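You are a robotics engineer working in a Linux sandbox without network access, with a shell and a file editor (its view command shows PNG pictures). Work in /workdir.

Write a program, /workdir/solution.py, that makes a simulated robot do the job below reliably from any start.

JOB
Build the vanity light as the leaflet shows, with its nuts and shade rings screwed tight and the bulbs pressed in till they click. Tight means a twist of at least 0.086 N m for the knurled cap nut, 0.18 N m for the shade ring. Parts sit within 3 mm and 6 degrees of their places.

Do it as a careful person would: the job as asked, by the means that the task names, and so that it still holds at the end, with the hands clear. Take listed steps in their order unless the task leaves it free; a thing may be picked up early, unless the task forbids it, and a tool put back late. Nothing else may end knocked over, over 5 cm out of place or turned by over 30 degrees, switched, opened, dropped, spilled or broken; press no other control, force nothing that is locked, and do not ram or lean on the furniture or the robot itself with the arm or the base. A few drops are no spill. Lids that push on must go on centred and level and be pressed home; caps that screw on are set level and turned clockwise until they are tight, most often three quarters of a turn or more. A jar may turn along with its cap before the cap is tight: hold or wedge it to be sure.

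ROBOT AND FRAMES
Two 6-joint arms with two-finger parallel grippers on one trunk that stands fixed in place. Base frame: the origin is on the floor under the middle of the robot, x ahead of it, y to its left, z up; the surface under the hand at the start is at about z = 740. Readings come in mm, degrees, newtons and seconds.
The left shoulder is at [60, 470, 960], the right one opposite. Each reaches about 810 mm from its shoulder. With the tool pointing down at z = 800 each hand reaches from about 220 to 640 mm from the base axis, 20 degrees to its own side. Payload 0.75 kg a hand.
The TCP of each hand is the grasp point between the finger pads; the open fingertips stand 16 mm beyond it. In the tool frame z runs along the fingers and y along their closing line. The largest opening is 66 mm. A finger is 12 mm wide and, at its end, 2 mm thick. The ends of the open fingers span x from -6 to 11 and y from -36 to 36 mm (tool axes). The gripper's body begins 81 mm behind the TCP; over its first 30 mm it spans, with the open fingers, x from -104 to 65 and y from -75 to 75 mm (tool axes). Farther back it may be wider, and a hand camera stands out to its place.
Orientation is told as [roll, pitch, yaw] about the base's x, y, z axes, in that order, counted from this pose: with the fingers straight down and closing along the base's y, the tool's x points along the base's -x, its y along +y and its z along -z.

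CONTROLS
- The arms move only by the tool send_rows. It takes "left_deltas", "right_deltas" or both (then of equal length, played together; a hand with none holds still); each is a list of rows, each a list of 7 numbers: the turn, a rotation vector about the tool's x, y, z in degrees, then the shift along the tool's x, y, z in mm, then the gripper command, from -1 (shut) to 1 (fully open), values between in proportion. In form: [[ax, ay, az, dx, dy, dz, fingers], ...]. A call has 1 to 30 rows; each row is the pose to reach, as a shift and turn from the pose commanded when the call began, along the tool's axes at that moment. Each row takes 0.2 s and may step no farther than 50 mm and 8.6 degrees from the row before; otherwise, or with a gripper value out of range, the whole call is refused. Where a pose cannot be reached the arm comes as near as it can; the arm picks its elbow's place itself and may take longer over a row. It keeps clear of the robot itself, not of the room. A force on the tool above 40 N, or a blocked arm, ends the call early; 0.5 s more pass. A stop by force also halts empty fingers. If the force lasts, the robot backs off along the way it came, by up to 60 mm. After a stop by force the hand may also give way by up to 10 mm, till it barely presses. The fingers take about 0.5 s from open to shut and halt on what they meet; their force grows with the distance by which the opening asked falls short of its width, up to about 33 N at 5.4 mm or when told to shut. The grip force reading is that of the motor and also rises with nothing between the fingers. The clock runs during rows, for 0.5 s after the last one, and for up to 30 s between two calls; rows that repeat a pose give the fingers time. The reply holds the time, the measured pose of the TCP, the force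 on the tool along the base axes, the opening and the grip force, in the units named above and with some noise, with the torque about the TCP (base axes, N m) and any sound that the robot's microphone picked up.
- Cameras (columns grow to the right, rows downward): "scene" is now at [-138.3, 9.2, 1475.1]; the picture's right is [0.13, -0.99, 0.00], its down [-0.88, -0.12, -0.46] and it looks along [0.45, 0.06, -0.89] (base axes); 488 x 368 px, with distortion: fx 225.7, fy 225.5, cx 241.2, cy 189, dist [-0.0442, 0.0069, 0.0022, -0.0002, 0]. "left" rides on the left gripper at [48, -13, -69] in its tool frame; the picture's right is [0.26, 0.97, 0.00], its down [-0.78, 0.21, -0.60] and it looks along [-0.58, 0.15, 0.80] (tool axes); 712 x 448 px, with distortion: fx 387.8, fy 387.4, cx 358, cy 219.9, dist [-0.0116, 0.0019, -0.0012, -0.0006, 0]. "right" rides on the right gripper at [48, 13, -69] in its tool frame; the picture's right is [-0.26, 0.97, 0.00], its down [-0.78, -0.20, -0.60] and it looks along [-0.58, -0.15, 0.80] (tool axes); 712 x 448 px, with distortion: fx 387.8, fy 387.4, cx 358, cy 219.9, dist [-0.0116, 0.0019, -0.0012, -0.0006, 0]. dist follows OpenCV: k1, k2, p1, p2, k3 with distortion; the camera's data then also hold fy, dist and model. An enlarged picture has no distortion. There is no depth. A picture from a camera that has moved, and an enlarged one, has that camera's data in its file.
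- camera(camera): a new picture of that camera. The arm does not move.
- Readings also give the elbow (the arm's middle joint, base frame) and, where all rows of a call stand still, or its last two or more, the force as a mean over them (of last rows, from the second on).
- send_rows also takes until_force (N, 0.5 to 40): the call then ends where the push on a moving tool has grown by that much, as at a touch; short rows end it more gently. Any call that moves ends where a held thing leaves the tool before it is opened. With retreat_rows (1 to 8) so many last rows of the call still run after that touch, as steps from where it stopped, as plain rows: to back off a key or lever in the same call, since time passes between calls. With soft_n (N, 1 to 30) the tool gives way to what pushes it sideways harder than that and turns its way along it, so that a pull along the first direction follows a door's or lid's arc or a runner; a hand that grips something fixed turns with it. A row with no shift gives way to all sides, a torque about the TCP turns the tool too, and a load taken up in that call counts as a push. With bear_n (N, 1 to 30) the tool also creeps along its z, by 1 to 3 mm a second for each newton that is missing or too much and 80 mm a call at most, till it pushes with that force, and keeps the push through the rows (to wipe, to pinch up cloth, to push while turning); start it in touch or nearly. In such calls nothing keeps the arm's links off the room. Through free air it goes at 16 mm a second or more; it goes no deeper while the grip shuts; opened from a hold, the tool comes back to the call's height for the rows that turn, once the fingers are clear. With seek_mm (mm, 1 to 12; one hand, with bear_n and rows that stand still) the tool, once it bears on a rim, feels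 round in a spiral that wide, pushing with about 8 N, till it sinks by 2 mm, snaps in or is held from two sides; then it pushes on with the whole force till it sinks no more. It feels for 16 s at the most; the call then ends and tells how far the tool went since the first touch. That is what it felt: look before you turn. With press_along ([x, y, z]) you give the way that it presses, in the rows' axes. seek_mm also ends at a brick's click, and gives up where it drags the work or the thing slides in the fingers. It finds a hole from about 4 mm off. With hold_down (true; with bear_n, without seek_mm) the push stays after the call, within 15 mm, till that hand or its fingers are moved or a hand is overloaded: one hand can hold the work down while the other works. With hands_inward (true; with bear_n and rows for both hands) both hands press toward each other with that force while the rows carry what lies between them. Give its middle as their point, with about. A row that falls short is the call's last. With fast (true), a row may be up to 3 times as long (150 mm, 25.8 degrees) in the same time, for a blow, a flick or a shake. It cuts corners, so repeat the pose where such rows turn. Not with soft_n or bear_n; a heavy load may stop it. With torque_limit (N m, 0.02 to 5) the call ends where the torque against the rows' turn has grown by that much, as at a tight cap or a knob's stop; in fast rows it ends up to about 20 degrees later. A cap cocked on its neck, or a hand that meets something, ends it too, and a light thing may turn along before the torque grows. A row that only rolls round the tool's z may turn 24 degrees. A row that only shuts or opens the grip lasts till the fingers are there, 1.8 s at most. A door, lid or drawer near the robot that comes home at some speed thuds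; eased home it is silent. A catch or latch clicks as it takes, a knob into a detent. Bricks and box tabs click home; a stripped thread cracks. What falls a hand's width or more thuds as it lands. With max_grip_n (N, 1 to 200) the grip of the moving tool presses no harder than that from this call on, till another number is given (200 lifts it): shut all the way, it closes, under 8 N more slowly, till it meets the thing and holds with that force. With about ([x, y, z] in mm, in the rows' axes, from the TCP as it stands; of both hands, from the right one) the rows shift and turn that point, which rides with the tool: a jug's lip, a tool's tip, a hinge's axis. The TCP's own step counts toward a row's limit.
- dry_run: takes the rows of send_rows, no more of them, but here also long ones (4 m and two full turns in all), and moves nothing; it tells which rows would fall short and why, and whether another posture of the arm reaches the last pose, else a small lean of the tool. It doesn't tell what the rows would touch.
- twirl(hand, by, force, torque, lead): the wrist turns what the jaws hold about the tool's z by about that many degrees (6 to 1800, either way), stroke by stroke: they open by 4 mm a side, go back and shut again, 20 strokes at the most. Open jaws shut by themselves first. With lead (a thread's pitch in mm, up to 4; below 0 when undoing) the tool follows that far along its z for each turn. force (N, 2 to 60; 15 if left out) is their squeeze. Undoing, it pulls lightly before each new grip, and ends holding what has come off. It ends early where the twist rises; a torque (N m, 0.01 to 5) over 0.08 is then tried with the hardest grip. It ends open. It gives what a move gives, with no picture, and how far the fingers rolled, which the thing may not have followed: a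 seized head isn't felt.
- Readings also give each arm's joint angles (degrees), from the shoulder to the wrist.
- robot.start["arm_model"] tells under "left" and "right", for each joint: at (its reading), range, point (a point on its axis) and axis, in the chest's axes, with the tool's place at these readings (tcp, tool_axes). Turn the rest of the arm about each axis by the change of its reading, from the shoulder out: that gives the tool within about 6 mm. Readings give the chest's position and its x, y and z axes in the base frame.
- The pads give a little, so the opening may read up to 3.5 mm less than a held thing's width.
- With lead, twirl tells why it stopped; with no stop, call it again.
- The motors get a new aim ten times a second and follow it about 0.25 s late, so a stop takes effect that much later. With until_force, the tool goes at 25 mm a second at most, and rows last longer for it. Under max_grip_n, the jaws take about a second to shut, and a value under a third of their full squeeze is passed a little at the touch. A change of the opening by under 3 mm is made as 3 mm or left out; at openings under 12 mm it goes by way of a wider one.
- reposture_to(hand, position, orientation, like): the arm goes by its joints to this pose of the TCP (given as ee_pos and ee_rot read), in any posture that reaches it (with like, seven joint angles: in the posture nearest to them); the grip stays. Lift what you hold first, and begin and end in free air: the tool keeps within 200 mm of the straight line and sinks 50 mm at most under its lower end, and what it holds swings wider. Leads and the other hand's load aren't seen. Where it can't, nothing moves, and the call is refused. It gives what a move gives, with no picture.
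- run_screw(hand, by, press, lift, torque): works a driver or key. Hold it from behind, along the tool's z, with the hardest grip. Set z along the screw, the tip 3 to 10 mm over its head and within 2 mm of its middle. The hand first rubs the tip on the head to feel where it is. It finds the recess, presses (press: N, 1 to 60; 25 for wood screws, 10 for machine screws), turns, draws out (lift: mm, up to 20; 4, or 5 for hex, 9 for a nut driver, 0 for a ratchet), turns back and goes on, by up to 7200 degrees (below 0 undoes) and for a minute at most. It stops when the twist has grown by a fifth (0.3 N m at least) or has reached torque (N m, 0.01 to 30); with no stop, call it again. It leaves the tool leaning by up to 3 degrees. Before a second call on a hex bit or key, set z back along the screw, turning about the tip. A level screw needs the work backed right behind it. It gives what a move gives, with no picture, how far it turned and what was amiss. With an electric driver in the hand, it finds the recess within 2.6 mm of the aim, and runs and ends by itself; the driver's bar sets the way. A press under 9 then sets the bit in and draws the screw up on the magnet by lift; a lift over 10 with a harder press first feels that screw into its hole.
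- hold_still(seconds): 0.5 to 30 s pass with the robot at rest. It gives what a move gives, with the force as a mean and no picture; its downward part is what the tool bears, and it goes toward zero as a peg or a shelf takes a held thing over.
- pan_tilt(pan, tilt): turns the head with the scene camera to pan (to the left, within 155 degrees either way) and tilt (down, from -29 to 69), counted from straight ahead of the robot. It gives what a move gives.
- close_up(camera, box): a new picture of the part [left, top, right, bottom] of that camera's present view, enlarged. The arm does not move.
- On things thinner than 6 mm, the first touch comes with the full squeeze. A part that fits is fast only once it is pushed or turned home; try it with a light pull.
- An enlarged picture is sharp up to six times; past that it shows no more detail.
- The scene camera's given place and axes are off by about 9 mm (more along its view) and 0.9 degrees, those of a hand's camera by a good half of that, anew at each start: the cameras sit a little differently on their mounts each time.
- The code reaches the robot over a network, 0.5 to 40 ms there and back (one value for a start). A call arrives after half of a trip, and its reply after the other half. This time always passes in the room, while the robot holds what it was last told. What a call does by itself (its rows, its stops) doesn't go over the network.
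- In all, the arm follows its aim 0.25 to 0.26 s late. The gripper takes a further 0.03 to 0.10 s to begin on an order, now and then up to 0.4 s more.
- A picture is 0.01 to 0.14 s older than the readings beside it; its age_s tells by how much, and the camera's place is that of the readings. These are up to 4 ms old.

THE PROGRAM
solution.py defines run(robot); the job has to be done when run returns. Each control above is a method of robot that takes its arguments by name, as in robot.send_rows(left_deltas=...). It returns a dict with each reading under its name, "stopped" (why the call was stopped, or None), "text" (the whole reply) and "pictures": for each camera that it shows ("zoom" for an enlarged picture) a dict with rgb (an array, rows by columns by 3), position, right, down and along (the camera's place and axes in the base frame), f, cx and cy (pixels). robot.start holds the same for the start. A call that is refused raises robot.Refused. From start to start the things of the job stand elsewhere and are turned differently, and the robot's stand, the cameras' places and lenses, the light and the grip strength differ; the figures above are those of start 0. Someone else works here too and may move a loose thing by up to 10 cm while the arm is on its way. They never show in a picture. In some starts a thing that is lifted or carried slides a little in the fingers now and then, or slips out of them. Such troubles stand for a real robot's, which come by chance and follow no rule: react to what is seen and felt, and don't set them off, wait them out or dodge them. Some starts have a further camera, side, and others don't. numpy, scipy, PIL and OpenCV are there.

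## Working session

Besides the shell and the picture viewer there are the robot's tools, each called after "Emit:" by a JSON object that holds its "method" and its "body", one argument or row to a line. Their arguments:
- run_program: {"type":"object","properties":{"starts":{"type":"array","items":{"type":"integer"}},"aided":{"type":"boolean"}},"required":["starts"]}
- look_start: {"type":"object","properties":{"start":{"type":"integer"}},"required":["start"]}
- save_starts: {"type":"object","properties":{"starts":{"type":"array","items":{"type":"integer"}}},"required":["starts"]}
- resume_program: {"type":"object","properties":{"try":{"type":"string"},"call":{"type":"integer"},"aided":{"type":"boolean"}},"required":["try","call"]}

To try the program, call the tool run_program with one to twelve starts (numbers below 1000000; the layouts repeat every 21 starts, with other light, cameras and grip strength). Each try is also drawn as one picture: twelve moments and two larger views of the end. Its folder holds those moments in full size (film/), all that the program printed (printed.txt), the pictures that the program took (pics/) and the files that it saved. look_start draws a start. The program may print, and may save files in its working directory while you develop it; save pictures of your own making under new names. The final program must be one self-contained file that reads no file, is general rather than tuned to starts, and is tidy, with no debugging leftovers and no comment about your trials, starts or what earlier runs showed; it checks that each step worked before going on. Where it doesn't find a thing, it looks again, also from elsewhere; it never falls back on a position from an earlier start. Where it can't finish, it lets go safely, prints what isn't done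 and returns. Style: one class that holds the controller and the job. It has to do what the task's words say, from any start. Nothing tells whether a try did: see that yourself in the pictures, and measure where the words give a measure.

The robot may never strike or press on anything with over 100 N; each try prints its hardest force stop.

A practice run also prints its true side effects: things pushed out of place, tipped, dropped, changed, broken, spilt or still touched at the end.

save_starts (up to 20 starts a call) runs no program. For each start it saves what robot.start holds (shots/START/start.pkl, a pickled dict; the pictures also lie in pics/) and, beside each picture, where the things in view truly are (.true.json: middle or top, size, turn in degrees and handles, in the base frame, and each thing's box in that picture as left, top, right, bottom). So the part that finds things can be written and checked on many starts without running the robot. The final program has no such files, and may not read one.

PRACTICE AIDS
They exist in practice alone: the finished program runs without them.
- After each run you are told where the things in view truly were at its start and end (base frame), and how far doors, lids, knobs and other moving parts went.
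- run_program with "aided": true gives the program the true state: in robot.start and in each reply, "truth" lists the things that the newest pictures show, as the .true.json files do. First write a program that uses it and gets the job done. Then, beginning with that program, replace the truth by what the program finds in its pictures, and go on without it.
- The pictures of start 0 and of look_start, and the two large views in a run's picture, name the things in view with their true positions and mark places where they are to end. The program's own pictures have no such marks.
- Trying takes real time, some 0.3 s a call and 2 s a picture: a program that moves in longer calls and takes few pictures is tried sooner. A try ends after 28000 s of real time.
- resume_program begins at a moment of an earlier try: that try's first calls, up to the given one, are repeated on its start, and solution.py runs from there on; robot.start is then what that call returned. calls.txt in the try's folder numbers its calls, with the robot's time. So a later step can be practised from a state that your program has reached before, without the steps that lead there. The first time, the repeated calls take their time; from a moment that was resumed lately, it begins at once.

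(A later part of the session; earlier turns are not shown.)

```bash
cd /workdir && cat src/arms.py
```

```text
# ---------------------------------------------------------------- the arms

DOWN = np.diag([-1.0, 1.0, -1.0])
UPPER_ARM, ELBOW_OFFSET, FOREARM, HAND = 300.0, 60.0, 300.0, 199.7
LIMITS = np.radians([[-170, -100, 8, -120, 11, -170], [170, 68.5, 165, 120, 122, 170]])
REACH = 597.0
LEAST_STEP = np.radians([0.05, 0.15, 0.15, 0.05, 0.05, 0.1])
LOST = np.radians([1.0, 2.2, 2.2, 1.5, 1.5, 2.0])
OPENING, FINGERTIP = 66.0, 16.0
# What is unknown about an arm: its joints' zeros, the place of its foot, and that of its fingers.
ARM_SPREAD = np.r_[np.radians([1.0, 1.0, 1.0, 2.5, 2.0, 2.0]), [5, 3, 1], np.radians([0.25] * 3),
                   [0.7, 0.4, 0.8], np.radians([0.3] * 3)]


def spins(axis, angles):
    """Rotations about x, y or z (0, 1, 2), for one angle or many."""
    i, j = (axis + 1) % 3, (axis + 2) % 3
    R = np.zeros(np.shape(angles) + (3, 3))
    R[..., axis, axis] = 1
    R[..., i, i] = R[..., j, j] = np.cos(angles)
    R[..., j, i] = np.sin(angles)
    R[..., i, j] = -R[..., j, i]
    return R


def forward(q):
    """The tool's pose, counted from the shoulder, for one set of joint angles or many."""
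    upper = spins(2, q[..., 0]) @ spins(1, q[..., 1])
    fore = upper @ spins(1, q[..., 2])
    T = np.tile(np.eye(4), q.shape[:-1] + (1, 1))
    T[..., :3, :3] = fore @ spins(2, q[..., 3]) @ spins(1, q[..., 4]) @ spins(2, q[..., 5])
    T[..., :3, 3] = upper @ [ELBOW_OFFSET, 0, UPPER_ARM] + FOREARM * fore[..., 2] + HAND * T[..., :3, 2]
    return T


def jacobian(q):
    """How the tool shifts and turns with each joint."""
    frames, R = [], np.eye(3)
    for axis, angle in zip((2, 1, 1, 2, 1, 2), q):
        R = R @ spins(axis, angle)
        frames.append(R)
    elbow = frames[1] @ [ELBOW_OFFSET, 0, UPPER_ARM]
    wrist = elbow + frames[2][:, 2] * FOREARM
    axes = np.array([frame[:, axis] for frame, axis in zip(frames, (2, 1, 1, 2, 1, 2))])
    levers = wrist + R[:, 2] * HAND - np.array([0 * wrist, 0 * wrist, elbow, wrist, wrist, wrist])
    return np.vstack([np.cross(axes, levers).T, axes.T])


def backward(T):
    """The joint angles for one tool pose or many, and the wrist's distance from the shoulder."""
    wrist = T[..., :3, 3] - HAND * T[..., :3, 2]
    distance = np.linalg.norm(wrist, axis=-1)
    upper, lean = math.hypot(UPPER_ARM, ELBOW_OFFSET), math.atan2(ELBOW_OFFSET, UPPER_ARM)
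    bend = np.arccos(np.clip((distance ** 2 - upper ** 2 - FOREARM ** 2) / (2 * upper * FOREARM), -1, 0.995))
    waist = np.arctan2(wrist[..., 1], wrist[..., 0])
    shoulder = np.arccos(wrist[..., 2] / distance) - np.arctan2(FOREARM * np.sin(bend), upper + FOREARM * np.cos(bend))
    R = np.swapaxes(spins(2, waist) @ spins(1, shoulder + bend), -1, -2) @ T[..., :3, :3]
    return np.stack([waist, shoulder - lean, bend + lean, np.arctan2(R[..., 1, 2], R[..., 0, 2]),
                     np.arccos(np.clip(R[..., 2, 2], -1, 1)), np.arctan2(R[..., 2, 1], -R[..., 2, 0])], -1), distance


def friction(q):
    """How far each joint's command leads it while it turns down (first row) or up (second row)."""
    reach = np.hypot(*forward(q)[:2, 3]) / 460
    return np.radians([[-0.17, -0.25 - 2.2 * reach, -0.8, -0.2, -0.35, -0.25], [0.17, -0.35 * reach, 0.2, 0.2, 0.28, 0.25]])


def camera_mount(side):
    """The hand camera's pose in the tool's frame, as drawn."""
    along = unit([-0.5777, 0.153 * side, 0.8018])
    right = unit(np.cross(along, UP))
    return pose([48, -13 * side, -69], np.c_[right, np.cross(along, right), along])


def fingers(gap, grown=0.0):
    """The ends of both fingers as solids in the tool's frame."""
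    solids = []
    for side in (-1, 1):
        corners = [(x + grown * np.sign(x - 4), side * (gap / 2 + y), z)
                   for z, xs, ys in ((16.0 + grown, (9.2, -0.8), (-grown, 1.65 + grown)),
                                     (-29.0, (18.2, -16.5), (4.4 - grown, 21.6 + grown))) for y in ys for x in xs]
        solids.append(hull(corners, [(0, 1), (2, 6), (1, 5), (0, 4), (0, 2)]))
    return solids


def finger_screens(gap):
    """Solids that cover all of the fingers that the hand's camera sees."""
    roots = [hull([(x, side * (gap / 2 + y), z) for y in (3.5, 26)
                   for x, z in ((19, -29), (-18, -29), (32, -45), (32, -70), (-33, -70))]) for side in (-1, 1)]
    return fingers(gap, 0.8) + roots


def finger_points(gap):
    """Points along the edges of both fingers, in the tool's frame."""
    tip, knuckle, root = ([(x, gap / 2 + y, z) for x in xs for y in ys] for xs, ys, z in (
        ((-0.8, 9.2), (0, 1.65), 16), ((-16.5, 18.2), (4.4, 21.6), -29), ((-33, 32), (4.4, 26), -70)))
    points = np.r_[np.linspace(tip, knuckle, 6), np.linspace(knuckle, root, 3)[1:]].reshape(-1, 3)
    return np.r_[points, points * [1, -1, 1]]


def box_points(xs, ys, zs, step):
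    """A grid of points that fills a box."""
    spans = [np.linspace(low, high, math.ceil((high - low) / step) + 1) for low, high in (xs, ys, zs)]
    return np.stack(np.meshgrid(*spans, indexing="ij"), -1).reshape(-1, 3)


# The finger rail, the camera, the motor's housing and the wrist.
BODY = np.r_[box_points((-22, 22), (-75, 75), (-106, -81), 25), box_points((38, 63), (-24, 24), (-113, -63), 25),
             box_points((-104, -54), (-25, 25), (-148, -98), 25), box_points((-35, 35), (-35, 35), (-200, -130), 35)]
```

```bash
cd /workdir && cat src/job.py
```

```text
class Hitch(Exception):
    """A step went wrong and has to be tried again."""


class VanityLight:
    """Builds the vanity light. Poses are in the base frame, as the calibrated arms know it."""

    def __init__(self, robot):
        self.robot = robot
        self.arms = [self.new_arm("left", 1), self.new_arm("right", -1)]
        self.clicks = 0
        self.take_readings(robot.start)
        self.fixture = self.mat = None
        self.doubt = np.diag(np.r_[ARM_SPREAD, ARM_SPREAD, np.zeros(6)] ** 2)
        self.doubt[36:, 36:] = np.kron(np.ones((2, 2)), np.diag([100, 100, 0.3]) ** 2)
        self.parts, self.phantoms, self.last_seen = [], [], {}
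        self.survey_lines = itertools.cycle([(235, 1100), (290, 1060), (250, 1020)])
        self.slots = [Record(kind=kind, y=y, part=None, done=False, clicks=0) for kind in KINDS for y in KINDS[kind].posts]

    # ------------------------------------------------------------ where the arms are

    def new_arm(self, name, side):
        start = self.robot.start
        shoulder = np.array(start["arm_model"][name]["point"][1]) + np.round(start["chest position"])
        arm = Record(name=name, side=side, shoulder=shoulder, error=np.zeros(18), mount=camera_mount(side),
                     lead=np.zeros((2, 6)), way=np.ones(6, int), aim=None, sure=False, opening=OPENING,
                     held=None, parked=False)
        view = view_of(start["pictures"][name])
        arm.lens = Record(f=view.f, c=view.c, dist=view.dist, size=view.size)
        return arm

    @staticmethod
    def told_pose(arm, reply):
        R = Rotation.from_euler("xyz", reply[arm.name + "_ee_rot"], degrees=True).as_matrix()
        return pose(reply[arm.name + "_ee_pos"], R @ DOWN)

    def take_readings(self, reply):
        self.reply = reply
        self.clicks += bool(re.search("heard:.*(snap|click)", reply["text"]))
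        for arm in self.arms:
            arm.q = backward(shifted(self.told_pose(arm, reply), -arm.shoulder))[0]
            arm.gap = reply[arm.name + "_finger_gap"]
            if reply["stopped"] or arm.aim is None:
                arm.aim, arm.sure = arm.q, False
            elif re.search(arm.name + " (hand out of reach|tool went since)", reply["text"]):
                arm.aim, arm.sure = arm.q + self.lead(arm, arm.q), False

    @staticmethod
    def tool(arm, q=None):
        """The pose of the fingers at the joint readings q (one set or many), or at the present ones."""
        e = arm.error
        return pose(arm.shoulder + e[6:9], turn(e[9:12])) @ forward((arm.q if q is None else q) + e[:6]) @ moved(pose(), e[12:])

    @staticmethod
    def joints(arm, T):
        """The inverse of tool(), with the wrist's distance from the shoulder."""
        e = arm.error
        q, distance = backward(inverse(pose(arm.shoulder + e[6:9], turn(e[9:12]))) @ T @ inverse(moved(pose(), e[12:])))
        return q - e[:6], distance

    def sighting_model(self, view):
        """How the fixture, as a view shows it, moves with the unknowns (both arms' errors, the fixture's and
        the mat's place), and the scatter that they do not explain."""
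        arm, p = view.arm, view.tool[:3, 3]
        first, out = 18 * (arm.side < 0), lever(self.fixture[:3, 3] - p)
        J = np.zeros((6, 42))
        J[:, first:first + 18] = out @ np.hstack([jacobian(view.q + arm.error[:6]), lever(p - arm.shoulder),
                                                  np.kron(np.eye(2), view.tool[:3, :3])])
        J[[0, 1, 5], [36, 37, 38]] = -1
        return J, out @ spread_of([0.35, 0.35, 0.7], 0.15) @ out.T

    def unsettle_fixture(self, shift, degrees):
        """The fixture stands loose; after a touch its place is less sure."""
        self.doubt[36:39, 36:39] += np.diag([shift, shift, math.radians(degrees)]) ** 2

    def calibrate(self, view, fit):
        """An iterated Kalman step: corrects the arm's errors and the fixture's place by a fit of the fixture."""
        seen, total, blur = inverse(view.tool) @ fit.T, np.zeros(42), 2 * np.linalg.inv(fit.information + 1e-6 * np.eye(6))
        self.doubt[:36, :36] += np.diag(np.kron([view.arm.side > 0, view.arm.side < 0], 0.03 * ARM_SPREAD) ** 2)
        J, scatter = self.sighting_model(view)
        miss = difference(self.fixture, fit.T)
        surprise = miss @ np.linalg.solve(J @ self.doubt @ J.T + scatter + blur, miss)
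        if surprise > 25:
            self.unsettle_fixture(max(5.0, np.linalg.norm(miss[:2])), max(1.0, abs(math.degrees(miss[5]))))
        told = difference(fit.T @ inverse(self.fixture) @ view.tool, view.tool) * D6  #dbg
        for _ in range(3):
            J, scatter = self.sighting_model(view)
            gain = self.doubt @ J.T @ np.linalg.inv(J @ self.doubt @ J.T + scatter + blur)
            step = gain @ (difference(self.fixture, view.tool @ seen) + J @ total) - total
            total += step
            for k, arm in enumerate(self.arms):
                arm.error = arm.error + step[18 * k:18 * k + 18]
            self.fixture = moved(self.fixture, np.r_[step[36:38], 0, 0, 0, step[38]])
            self.placed(view)
        was, self.mat = self.mat, moved(self.mat, np.r_[total[39:41], 0, 0, 0, total[41]])
        for part in self.parts:
            part.T = part.T if part.slot else self.mat @ inverse(was) @ part.T
        self.doubt -= gain @ J @ self.doubt
        self.doubt = (self.doubt + self.doubt.T) / 2
        self.note('    calib %.2f n%d chi %.0f' % (fit.score, fit.count, surprise), told, 'fixture', total[36:39] * [1, 1, 57.3])  #dbg

    # ------------------------------------------------------------ moving

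    def lead(self, arm, q):
        """How far the joints' commands must lead them, going the way that they last went."""
        return (friction(q) + arm.lead)[arm.way, range(6)]

    def jump(self, arm, T):
        """Goes to T by the joints. From then on the commanded pose is known, which rows count from."""
        q = self.joints(arm, T)[0]
        arm.way = (q > arm.q).astype(int)
        arm.aim, arm.sure = q + self.lead(arm, q), True
        aim = shifted(forward(arm.aim), arm.shoulder)
        angles = Rotation.from_matrix(aim[:3, :3] @ DOWN).as_euler("xyz", degrees=True)
        self.take_readings(self.robot.reposture_to(hand=arm.name, position=aim[:3, 3].tolist(), orientation=angles.tolist()))
        if not self.reply["stopped"]:
            self.take_readings(self.robot.hold_still(seconds=0.5))
        self.feel_loads()

    def rows_for(self, arm, path):
        """Rows that carry the soft joints along a path of (joint readings, opening) in spite of their friction."""
        back, last, rows = inverse(forward(arm.aim)), arm.q, []
        arm.asked = np.zeros(6, bool)
        for q, opening in path:
            if q is not None:
                go = abs(q - last) > np.where((q > last) == arm.way, 0.3, 1) * LEAST_STEP
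                arm.way = np.where(go, q > last, arm.way)
                arm.aim = np.where(go, q + self.lead(arm, q), arm.aim)
                arm.asked |= go
                last = np.where(go, q, last)
            T, arm.opening = back @ forward(arm.aim), arm.opening if opening is None else opening
            rows.append(np.r_[np.degrees(rotvec(T)), T[:3, 3], 2 * arm.opening / OPENING - 1])
        return rows

    def follow(self, *moves, free=True, **options):
        """Plays paths, given as pairs of arm and path, together. A move through free air must run to its end,
        and teaches the joints' friction."""
        length = max(len(path) for _, path in moves)
        for first in range(0, length, 30):
            rows = {arm.name + "_deltas": np.array(self.rows_for(arm, (path + [(None, None)] * length)[first:min(first + 30, length)]))
                    for arm, path in moves}
            pace = {"fast": True} if any(map(too_long, rows.values())) else {}
            self.take_readings(self.robot.send_rows(**{k: v.tolist() for k, v in rows.items()}, **pace, **options))
            self.feel_loads()
            if self.reply["stopped"]:
                if free:
                    raise Hitch("a move was stopped: " + self.reply["stopped"])
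                return
        for arm, _ in moves if free else ():
            surprise = arm.aim - arm.q - self.lead(arm, arm.q)
            arm.sure = arm.sure and (abs(surprise * arm.asked) < LOST).all()
            if not arm.sure: self.note('    UNSURE', np.degrees(surprise))  #dbg
            if arm.sure and self.joints(arm, self.tool(arm))[1] < 550:
                arm.lead[arm.way, range(6)] += 0.15 * np.clip(surprise, -0.006, 0.006) * arm.asked

    def holds_load(self, arm):
        return arm.gap > KINDS[arm.held.part.kind].gaps[0] and self.reply[arm.name + "_grasp_force"] > 4

    def feel_loads(self):
        for arm in self.arms:
            if arm.held and not self.holds_load(arm):
                part = arm.held.part
                self.take_readings(self.robot.hold_still(seconds=1.0))
                if self.holds_load(arm):
                    raise Hitch(f"the {part.kind} slid in the fingers")
                part.T, arm.held = self.pose_of(part), None
                self.forget(part)
                raise Hitch(f"the {part.kind} slipped out of the fingers")

    def paced(self, arm, joints, pace=1.0, ease=True):
        """A path of evenly paced rows along a chain of joint readings, easing out at its end."""
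        T = self.tool(arm, joints)
        turns = Rotation.from_matrix(np.swapaxes(T[:-1, :3, :3], 1, 2) @ T[1:, :3, :3]).magnitude()
        times = np.max([np.linalg.norm(np.diff(T[:, :3, 3], axis=0), axis=1) / 60, turns / 0.33,
                        abs(np.diff(joints, axis=0)).max(1) / 0.4], 0) / pace
        times = np.r_[0, np.cumsum(times + 1e-6)]
        end = times[-1] - ease * min(0.2, 0.3 * times[-1])
        at = np.r_[np.linspace(0, end, math.ceil(end) + 1)[1:], [times[-1]] * ease]
        return [(q, None) for q in np.transpose([np.interp(at, times, angles) for angles in joints.T])]

    def straight(self, arm, *poses, pace=1.0, ease=True):
        """A path in straight lines through poses. A first row takes up the joints' slack, so that the tool
        sets out the right way."""
        poses = [self.tool(arm)] + list(poses)
        chain = [moved(a, difference(b, a) * t) for a, b in zip(poses, poses[1:]) for t in (0.25, 0.5, 0.75, 1)]
        joints = self.joints(arm, np.array(poses[:1] + chain))[0]
        slack = np.clip(joints[1] - arm.q, -1.1 * LEAST_STEP, 1.1 * LEAST_STEP)
        turns_back = (slack[1] > 0) != arm.way[1]
        return [(arm.q + slack, None)] * int(turns_back) + self.paced(arm, joints, pace, ease)

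    def go(self, arm, *poses, pace=1.0, **options):
        self.follow((arm, self.straight(arm, *poses, pace=pace)), **options)

    def grip(self, arm, opening, **options):
        self.follow((arm, [(None, opening)]), **options)

    def relax(self, arm, opening, **options):
        """Commands each joint to the middle of its friction, where it neither creeps nor pushes, and sets the grip."""
        aim = arm.q + (friction(arm.q) + arm.lead).mean(0)
        T = inverse(forward(arm.aim)) @ forward(aim)
        rows = [[*np.degrees(rotvec(T)), *T[:3, 3], 2 * gap / OPENING - 1] for gap in (arm.opening, opening)]
        arm.aim, arm.opening = aim, opening
        self.take_readings(self.robot.send_rows(**{arm.name + "_deltas": np.array(rows).tolist()}, **options))

    def raised(self, arm, T, height):
        """The joints for T raised by that much, and drawn in if it would be out of reach."""
        wrist = T[:3, 3] - HAND * T[:3, 2] + UP * height - arm.shoulder
        shift = UP * height - unit(wrist) * max(np.linalg.norm(wrist) - 585, 0) * (height > 0)
        return np.clip(self.joints(arm, shifted(T, shift))[0], *LIMITS) if height else self.joints(arm, T)[0]

    def fly(self, arm, T, opening=None):
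        """Goes to T in an arc that keeps the hand and its load clear of everything."""
        for other in self.arms:
            if other is not arm and not other.parked:
                other.parked = arm.parked = True
                self.fly(other, self.parking(other))
                other.parked = True
        arm.parked = False
        points = np.r_[BODY, finger_points(max(arm.gap, opening or 0))]
        if arm.held:
            points = np.r_[points, carry(arm.held.T, skin(SHAPES[arm.held.part.kind], 14))]
        ground, heights = np.maximum(self.relief(self.standing()).wide, MAT + 15), (0, 30, 60, 100, 160)
        ups, downs = ([self.raised(arm, P, height) for height in heights] for P in (self.tool(arm), T))
        ways = self.tool(arm, np.linspace(np.array(ups)[:, None], np.array(downs)[None], 18))
        want = np.maximum(overlap(ground, ways, points) + 25, 0)
        cost = want.max(0) + want.mean(0) + 0.04 * np.add.outer(heights, heights)
        up, down = np.unravel_index(np.argmin(cost), cost.shape)
        stops = [arm.q, ups[up], downs[down], downs[0]]
        legs = self.paced(arm, np.concatenate([np.linspace(a, b, 6) for a, b in zip(stops, stops[1:])]))
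        path = [(q, opening) for q, _ in legs]
        if not arm.sure:
            self.follow((arm, path[:-1] or [(None, opening)]))
            self.jump(arm, T)
        else:
            self.follow((arm, path))

    @staticmethod
    def parking(arm):
        return pose(arm.shoulder + [290, 0, 20], DOWN)

    def settle(self, arm, goal, point, within, tries=3):
        """Brings a point of the tool's frame to where it lies at the pose goal, most exactly in the level.
        The wrist does the fine part. Returns how far off the point still is in the level."""
        for attempt in range(tries + 1):
            T = self.tool(arm)
            miss = difference(goal @ pose(point), T @ pose(point))
            off = np.linalg.norm(miss[:2])
            self.note('    settle', miss * D6)  #dbg
            miss[2] *= not -2.5 < miss[2] < 4.5
            if off < within * (1 + 0.15 * attempt) and not miss[2] or attempt == tries:
                return off
            J = lever(T[:3, :3] @ point) @ jacobian(arm.q + arm.error[:6])
            weight = 1 / np.array([0.1, 0.1, 1.3, 0.012, 0.012, 0.012])
            for joints in ([3, 4], [0, 4], [3, 4, 5], [0, 3, 4, 5], [0, 1, 3, 4, 5], [0, 2, 3, 4, 5], [0, 1, 2, 3, 4, 5]):
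                step = np.zeros(6)
                step[joints] = np.linalg.lstsq(weight[:, None] * J[:, joints], weight * miss, rcond=None)[0]
                if np.linalg.norm(weight * (miss - J @ step)) < 1.8:
                    break
            self.follow((arm, [(arm.q + step, None)]))
```

```bash
cd /workdir && cat src/work.py
```

```text
    # ------------------------------------------------------------ taking and putting down

    def sight_part(self, arm, part, P):
        """Measures a loose part from close by. Returns its pose, spun as nearly like P as can be."""
        view, kind = self.snap(arm), part.kind
        self.sight_fixture(view, least=120)
        place = carry(P, (BALL if kind == "bulb" else SHAPES[kind]).middle)
        guesses = [P @ pose([0, y, 0]) for y in range(-160, 161, 20)] if kind == "bar" else [P] + self.rests(kind, place, 12)
        fit = self.fit_part(view, kind, guesses, self.spread_at_rest(kind, place), 18, self.in_the_way(self.standing(part)), tries=5)
        self.note('    part %.2f %.2f n%d' % (fit.worth, fit.score, fit.count), difference(fit.T, P)[:3], 'axis', fit.T[:3, 2], 'z %.1f' % fit.T[2, 3])  #dbg
        if fit.worth < 0.42:
            self.phantoms.append((kind, place))
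            self.forget(part)
            raise Hitch(f"the {kind} is not where it was")
        part.T = fit.T
        return fit.T if kind == "bar" else pose(fit.T[:3, 3], swing(P[:3, 2], fit.T[:3, 2]) @ P[:3, :3])

    def pick(self, parts, early=False):
        """Takes the handiest of these parts. If it lies otherwise than was thought, the grip is planned anew."""
        for _ in range(4):
            plan = self.plan_pick(parts, early)
            if plan.cost > 150:
                self.forget(parts[0])
                raise Hitch(f"no {parts[0].kind} can be reached")
            arm, part, spec = plan.arm, plan.part, KINDS[plan.part.kind]
            grip = spec.grips[plan.grip].T
            self.note('PICK', part.kind, arm.name, 'cost %.1f' % plan.cost, 'grip', plan.grip, plan.P[:3, 3], self.told(arm, plan.P @ grip), 'to', plan.way.slot.y if plan.way.slot else plan.way.goal[:2, 3])  #dbg
            self.fly(arm, plan.P @ grip @ pose([0, 0, -STAND_OFF]), spec.opening)
            P, parts = self.sight_part(arm, part, plan.P), [part]
            if degrees_between(P[:3, 2], plan.P[:3, 2]) < 8 and np.linalg.norm(P[:3, 3] - plan.P[:3, 3]) < 20:
                break
        T = P @ grip
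        part.failed.append(plan.grip)
        if self.joints(arm, T)[1] > REACH + 3:
            raise Hitch(f"the {part.kind} is out of reach")
        self.go(arm, T @ pose([0, 0, -32]), T, pace=0.5)
        self.settle(arm, T, [3, 0, FINGERTIP], 2.2, tries=2)
        self.grip(arm, 0, free=False)
        if part.kind == "gasket":
            self.feel_for_gasket(arm)
        self.note('    gap', arm.gap, 'high %.1f' % (self.tool(arm)[2, 3] - T[2, 3]))  #dbg
        if not spec.gaps[0] < arm.gap < spec.gaps[1]:
            self.let_go(arm, spec.opening)
            raise Hitch(f"the fingers missed the {part.kind}")
        held = inverse(self.tool(arm)) @ P
        arm.held = Record(part=part, T=shifted(held, [0, -(held @ grip @ pose([3, 0, FINGERTIP]))[1, 3], 0]), early=early,
                          misses=0, doubted=False)
        self.go(arm, self.tool(arm, self.raised(arm, self.tool(arm), 22)), pace=0.05 if part.kind == "gasket" else 0.3)
        part.failed.pop()

    def feel_for_gasket(self, arm):
        """A gasket lies on a stand that is a little wider than itself. The fingers work their way up or down
        till their gap tells that they hold the gasket alone."""
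        least, most = KINDS["gasket"].gaps
        for _ in range(6):
            if least < arm.gap < most:
                return
            self.note('    felt', arm.gap, 'z %.1f' % carry(self.tool(arm), [4, 0, FINGERTIP])[2])  #dbg
            goal = shifted(self.tool(arm), UP * (1.3 if arm.gap > least else -2.5))
            self.grip(arm, 58)
            self.go(arm, goal, pace=0.2)
            self.grip(arm, 0, free=False)

    def let_go(self, arm, opening):
        """Opens the fingers and draws them back."""
        arm.held = None
        if arm.opening != opening:
            self.grip(arm, opening, free=False)
        back = self.tool(arm) @ pose([0, 0, -STAND_OFF])
        self.go(arm, self.tool(arm) @ pose([0, 0, -20]), self.tool(arm, self.raised(arm, back, 1)), pace=0.6)

    def deliver(self, arm):
        """Takes the held part to its post, or to a place from which it can be taken there."""
        held = arm.held
        way = self.cheapest(arm, held.part, [Record(T=inverse(held.T))], np.zeros(1), held.early)
        if way.cost > 150 or held.misses > 3:
            way = self.way_down(arm)
        self.note('DELIVER', held.part.kind, 'cost %.1f' % way.cost, way.slot.y if way.slot else way.goal[:2, 3], self.told(arm, way.goal @ inverse(held.T)))  #dbg
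        if way.slot:
            self.insert(arm, way.slot, inverse(self.fixture) @ way.goal)
        else:
            self.put_down(arm, way.goal)

    def way_down(self, arm):
        """A free place for the held part that needs the least turn of the hand."""
        kind, P = arm.held.part.kind, self.pose_of(arm.held.part)
        places = self.resting_places(kind, [arm], self.relief(self.standing()), kind == "bulb")
        if not places:
            raise Hitch(f"there is no room for the {kind}")
        goal = min(places, key=lambda T: degrees_between(T[:3, 2], P[:3, 2]))
        return Record(cost=0, slot=None, goal=pose(goal[:3, 3], swing(P[:3, 2], goal[:3, 2]) @ P[:3, :3]))

    def put_down(self, arm, goal):
        held = arm.held
        self.fly(arm, shifted(goal, UP * 25) @ inverse(held.T))
        view = self.snap(arm)
        if held.misses < 6:
            self.sight_load(view)
        self.sight_fixture(view, least=120)
        self.go(arm, shifted(goal, UP * 6) @ inverse(held.T), shifted(goal, UP * -1.5) @ inverse(held.T), pace=0.3, free=False)
        self.note('    put down', difference(self.pose_of(held.part), goal) * D6)  #dbg
        P = self.pose_of(held.part)
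        held.part.T = pose([*P[:2, 3], MAT], swing(P[:3, 2], UP) @ P[:3, :3]) if goal[2, 2] > 0.8 else pose([*P[:2, 3], goal[2, 3]], goal)
        self.let_go(arm, KINDS[held.part.kind].opening)

    # ------------------------------------------------------------ mounting

    def insert(self, arm, slot, spun):
        """Lowers the held part onto its post and lets go."""
        spec, held = KINDS[slot.kind], arm.held

        def at(height):
            return self.fixture @ pose([0, slot.y, height], spun) @ inverse(held.T)

        self.fly(arm, self.lookout(arm, at(spec.entry + 4), slot))
        view = self.snap(arm)
        self.sight_load(view)
        if not self.sight_fixture(view) and not held.doubted:
            held.doubted = True
            return self.look_at_fixture(arm)
        hover = at(spec.entry + 3.5)
        self.go(arm, pose([*hover[:2, 3], max(view.tool[2, 3] - 10, hover[2, 3] + 12)], hover), hover, pace=0.6)
        self.settle(arm, hover, held.T[:3, 3], 0.6 if slot.kind == "nut" else 1.0)
        slot.clicks = self.clicks
        height = self.lower(arm, at, spec)
        self.unsettle_fixture(0.7, 0.15)
        if height > spec.caught:
            held.misses += 1
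            self.go(arm, at(spec.entry + 15), pace=0.4)
            raise Hitch(f"the {slot.kind} did not go onto its post")
        self.mount(held.part, slot, spun)
        arm.held = None
        if slot.kind == "gasket":
            self.relax(arm, 0)
            self.follow((arm, [(None, gap) for gap in np.arange(28, 54, 3.2).repeat(2)]), free=False)
        self.let_go(arm, spec.opening)
        if spec.top:
            view = self.snap(arm)
            self.sight_fixture(view)
            fit = self.sight_post(view, slot)
            slot.done = fit.score > 0.55 and fit.height < spec.seat + 5

    def mount(self, part, slot, spun=None):
        """Notes that a part is on its post, though not yet home."""
        part.T = pose([0, slot.y, KINDS[slot.kind].rest if slot.kind != "gasket" else KINDS["gasket"].seat], spun if slot.kind == "bar" else None)
        part.slot, slot.part, slot.turned, slot.snug, slot.tries = slot, part, 0.0, False, 0

    def lower(self, arm, at, spec):
        """Lowers the held part in steps, as long as it follows, and feels for the way where it has stuck.
        Returns the height of its foot."""
        for goal in [level for level in (spec.entry - 6, spec.entry - 16) if level > spec.rest + 2] + [spec.rest - 1]:
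            self.go(arm, at(goal), pace=0.25, free=False)
            height = goal + self.tool(arm)[2, 3] - at(goal)[2, 3]
            self.note('    lower to %.1f: %.1f' % (goal, height), (inverse(self.fixture) @ self.pose_of(arm.held.part))[:2, 3], self.reply[arm.name + '_force'])  #dbg
            if height > goal + 3.5 or self.reply["stopped"]:
                break
        if height > spec.caught and (arm.held.misses or height < spec.entry):
            self.follow((arm, [(None, None)] * 3), free=False, bear_n=4, seek_mm=3, press_along=(-self.tool(arm)[2, :3]).tolist())
            height = self.pose_of(arm.held.part)[2, 3] - MAT
            self.note('    sought %.1f' % height, (inverse(self.fixture) @ self.pose_of(arm.held.part))[:2, 3])  #dbg
            if spec.rest + 4 < height < spec.caught:
                self.go(arm, shifted(self.tool(arm), UP * (spec.rest - height)), pace=0.25, free=False)
        return height

    def take_post(self, slot, height, opening, roll, pad):
        """Brings the fingers to just over a post, with the last joint at roll degrees and its axis pad mm
        beside the post's. Returns the arm, and its pose with the fingertips at that height."""
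        for look in (True, False):
            arm, T = self.over_post(slot, height)
            T = self.tool(arm, np.r_[self.joints(arm, T)[0][:5], math.radians(roll)]) @ pose([-pad, 0, 0])
            if look:
                self.fly(arm, self.tool(arm, self.raised(arm, T @ pose([0, 0, -45]), 1)), opening)
                if self.sight_fixture(self.snap(arm)) is False and slot.tries > 1:
                    slot.tries = 0
                    self.look_at_fixture(arm)
                    raise Hitch("the fixture was not where it had been")
        self.note('POST', slot.kind, slot.y, arm.name, self.told(arm, T))  #dbg
        slot.tries += 1
        return arm, T

    def push_home(self, slot):
        """Pushes down a part that may have stuck on its socket, with a finger on each side of the socket."""
        spec = KINDS[slot.kind]
        arm, T = self.take_post(slot, SOCKET_TOP + 12, 39, (0, 90, 45, -45)[slot.tries % 4], 5)
        self.go(arm, T, pace=0.4)
        self.settle(arm, T, [4, 0, FINGERTIP], 1.0)
        self.go(arm, shifted(T, UP * (spec.top - 2 - SOCKET_TOP - 12)), pace=0.15, free=False)
        height = carry(inverse(self.fixture) @ self.tool(arm), [4, 0, FINGERTIP])[2]
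        self.note('    pushed to %.1f' % height, 'want', spec.top, self.reply[arm.name + '_force'])  #dbg
        self.unsettle_fixture(1, 0.3)
        self.let_go(arm, 39)
        slot.done = height < spec.top + 4.5
        if not slot.done:
            raise Hitch(f"the {slot.kind} is stuck on its socket")

    def roll(self, arm, end, opening, step=23.9, **options):
        """Sets the grip, and then turns the last joint alone to the angle end, in steps (degrees)."""
        aim, by = arm.aim, end - math.degrees(arm.aim[5])
        angles = np.linspace(0, by, min(math.ceil(abs(by) / step), 29) + 1)[int(opening == arm.opening):]
        rows = [[0, 0, float(angle), 0, 0, 0, 2 * opening / OPENING - 1] for angle in angles]
        arm.aim, arm.opening, arm.way[5] = np.r_[aim[:5], math.radians(end)], opening, by > 0
        self.take_readings(self.robot.send_rows(**{arm.name + "_deltas": rows}, **options))

    def take_thread(self, slot, foot, roll, pad):
        """Brings open fingers down round a nut or a ring whose foot is at that height."""
        thread = THREADS[slot.kind]
        arm, T = self.take_post(slot, foot + thread.grip[0], thread.opening, roll, pad)
        self.go(arm, T @ pose([0, 0, -20]), T, pace=0.4)
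        self.settle(arm, T, [0, 0, FINGERTIP], 0.8)
        return arm

    def holds_thread(self, arm, slot):
        """Whether the fingers grip the nut or ring squarely, clear of what is below it."""
        spec, thread = KINDS[slot.kind], THREADS[slot.kind]
        tips = carry(inverse(self.fixture) @ self.tool(arm), [0, 0, FINGERTIP]) - [0, slot.y, 0]
        self.note('      grip', arm.gap, tips, 'twist %.3f' % self.twist(arm), 'turned %.0f' % slot.turned)  #dbg
        return (abs(arm.gap - thread.width) < 2 and np.linalg.norm(tips[:2]) < 7.5
                and spec.seat + 1.5 < tips[2] < slot.part.T[2, 3] + thread.grip[1])

    def leave_thread(self, arm, slot):
        self.unsettle_fixture(2, 0.5)
        self.relax(arm, THREADS[slot.kind].opening, max_grip_n=200)
        self.let_go(arm, THREADS[slot.kind].opening)

    def run_down(self, slot):
        """Turns a nut or a ring clockwise, stroke by stroke, till it meets its seat or the hand has to be set anew."""
        spec, thread = KINDS[slot.kind], THREADS[slot.kind]
        arm, strokes = self.take_thread(slot, slot.part.T[2, 3], -160, 0.8), 0
        while strokes < 12:
            self.relax(arm, 0, max_grip_n=thread.squeeze)
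            if not self.holds_thread(arm, slot):
                break
            before, near = arm.q[5], slot.turned > thread.turns - 450
            self.roll(arm, 135, 0, 10.5 if near else 23.9, torque_limit=thread.stop)
            strokes, slot.tries = strokes + 1, 0
            slot.turned += max(math.degrees(arm.q[5] - before), 60)
            slot.part.T[2, 3] = np.interp(slot.turned, [0, thread.turns], [spec.rest, spec.seat])
            if not self.holds_thread(arm, slot) or self.reply["stopped"] or self.twist(arm) > 0.6 * thread.tight:
                slot.snug = slot.turned > 0.7 * thread.turns
                break
            self.roll(arm, -160, thread.opening)
        self.leave_thread(arm, slot)
        if not strokes:
            if slot.tries > 3:
                self.forget(slot.part)
            raise Hitch(f"the fingers missed the {slot.kind} on its post")
        if slot.turned > thread.turns + 900:
            slot.snug = True
            raise Hitch(f"the {slot.kind} does not meet its seat")

    def tighten(self, slot):
        """Turns a nut or a ring on in small steps, with the hardest grip, till the torque proves it tight."""
        thread, twists = THREADS[slot.kind], [0.0]
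        arm = self.take_thread(slot, slot.part.T[2, 3], -25, 3.5)
        self.relax(arm, 0, max_grip_n=200)
        while self.holds_thread(arm, slot) and len(twists) * thread.step < 50:
            slot.done = min(twists[-2:]) > 0.7 * thread.tight and np.mean(twists[-2:]) > thread.tight
            if slot.done:
                slot.part.T[2, 3] = KINDS[slot.kind].seat
                break
            self.roll(arm, math.degrees(arm.aim[5]) + thread.step, 0)
            twists.append(self.twist(arm))
        self.leave_thread(arm, slot)
        if not slot.done:
            slot.snug = max(twists) > 0.7 * thread.tight
            raise Hitch(f"the {slot.kind} is not tight yet")

    def twist(self, arm):
        """The torque with which the part resists a clockwise turn."""
        return -float(self.tool(arm)[:3, 2] @ self.reply[arm.name + "_ft_torque"])

    def press(self, slot):
        """Presses a bulb down by its top till it clicks."""
        arm, T = self.take_post(slot, KINDS["bulb"].rest + GLOBE + 21.4, 14, 0, 5)
        hover, sunk = shifted(T, UP * 6), 0.0
        self.go(arm, hover, pace=0.4)
        self.settle(arm, hover, [4, 0, FINGERTIP], 1.0)
        for depth in (4, 8, 12, 16, 21, 27, 34):
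            self.go(arm, shifted(T, UP * -depth), pace=0.2, free=False)
            sunk = T[2, 3] - self.tool(arm)[2, 3]
            self.note('    press', depth, difference(self.tool(arm), T) * D6, self.reply[arm.name + '_force'])  #dbg
            if self.clicks > slot.clicks or self.reply["stopped"] or sunk > 10:
                break
        self.unsettle_fixture(1, 0.3)
        self.let_go(arm, 14)
        self.grip(arm, OPENING)
        fit = self.sight_post(self.snap(arm), slot)
        if self.clicks == slot.clicks and slot.tries < 3:
            if sunk > 10 and fit.score < 0.5:
                self.forget(slot.part)
            raise Hitch("the bulb did not click")
        if self.clicks == slot.clicks:
            print("A bulb was pressed three times, but no click was heard.")
        slot.part.T[2, 3], slot.done = KINDS["bulb"].seat, True

    # ------------------------------------------------------------ the job

    def finish(self, slot):
        """Takes a part that is on its post a step further home."""
        if slot.kind in THREADS:
            (self.tighten if slot.snug else self.run_down)(slot)
        else:
            (self.press if slot.kind == "bulb" else self.push_home)(slot)

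    def advance(self, kind):
        """Takes the next step toward having all parts of a kind mounted."""
        holder = next((arm for arm in self.arms if arm.held), None)
        begun = next((slot for slot in self.slots if slot.part and not slot.done), None)
        if holder:
            self.deliver(holder)
        elif self.last_seen:
            self.search(*self.last_seen.popitem())
        elif begun:
            self.finish(begun)
        elif self.perched() and kind != "bulb":
            self.pick(self.perched(), early=True)
        elif not self.loose(kind):
            self.search(kind)
        elif kind == "shade" and len(self.loose(kind)) == 3 and self.shut_in():
            self.pick(self.shut_in(), early=True)
        else:
            self.pick(self.loose(kind))

    def persist(self, done, step, *arguments):
        """Repeats a step till done() holds. It gives up after too many hitches or steps."""
        hitches = 0
        for _ in range(90):
            if done():
                return
            try:
                step(*arguments)
            except (Hitch, self.robot.Refused) as hitch:
                self.note('HITCH', hitch)  #dbg
                hitches += 1
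                if hitches > 14:
                    raise
        raise Hitch("the work does not get on")

    def build(self):
        self.persist(lambda: self.parts, self.survey)
        for kind in KINDS:
            self.persist(lambda: all(slot.done for slot in self.slots if slot.kind == kind), self.advance, kind)

    def withdraw(self, arm):
        """Sets down what the hand holds, and takes the hand out of the way."""
        if arm.held:
            arm.held.misses += 2
            self.put_down(arm, self.way_down(arm).goal)
        self.fly(arm, self.parking(arm), OPENING)
        arm.parked = True

    def work(self):
        try:
            self.build()
        except (Hitch, self.robot.Refused) as hitch:
            print(f"Stopped: {hitch}.")
        for arm in sorted(self.arms, key=lambda arm: not arm.held) if self.fixture is not None else ():
            try:
                self.persist(lambda: arm.parked and not arm.held, self.withdraw, arm)
            except (Hitch, self.robot.Refused) as hitch:
                print(f"The {arm.name} hand could not be withdrawn: {hitch}.")
        undone = [slot.kind for slot in self.slots if not slot.done]
        print("Not done: " + ", ".join(undone) + "." if undone else "The vanity light is built.")


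def run(robot):
    VanityLight(robot).work()
```

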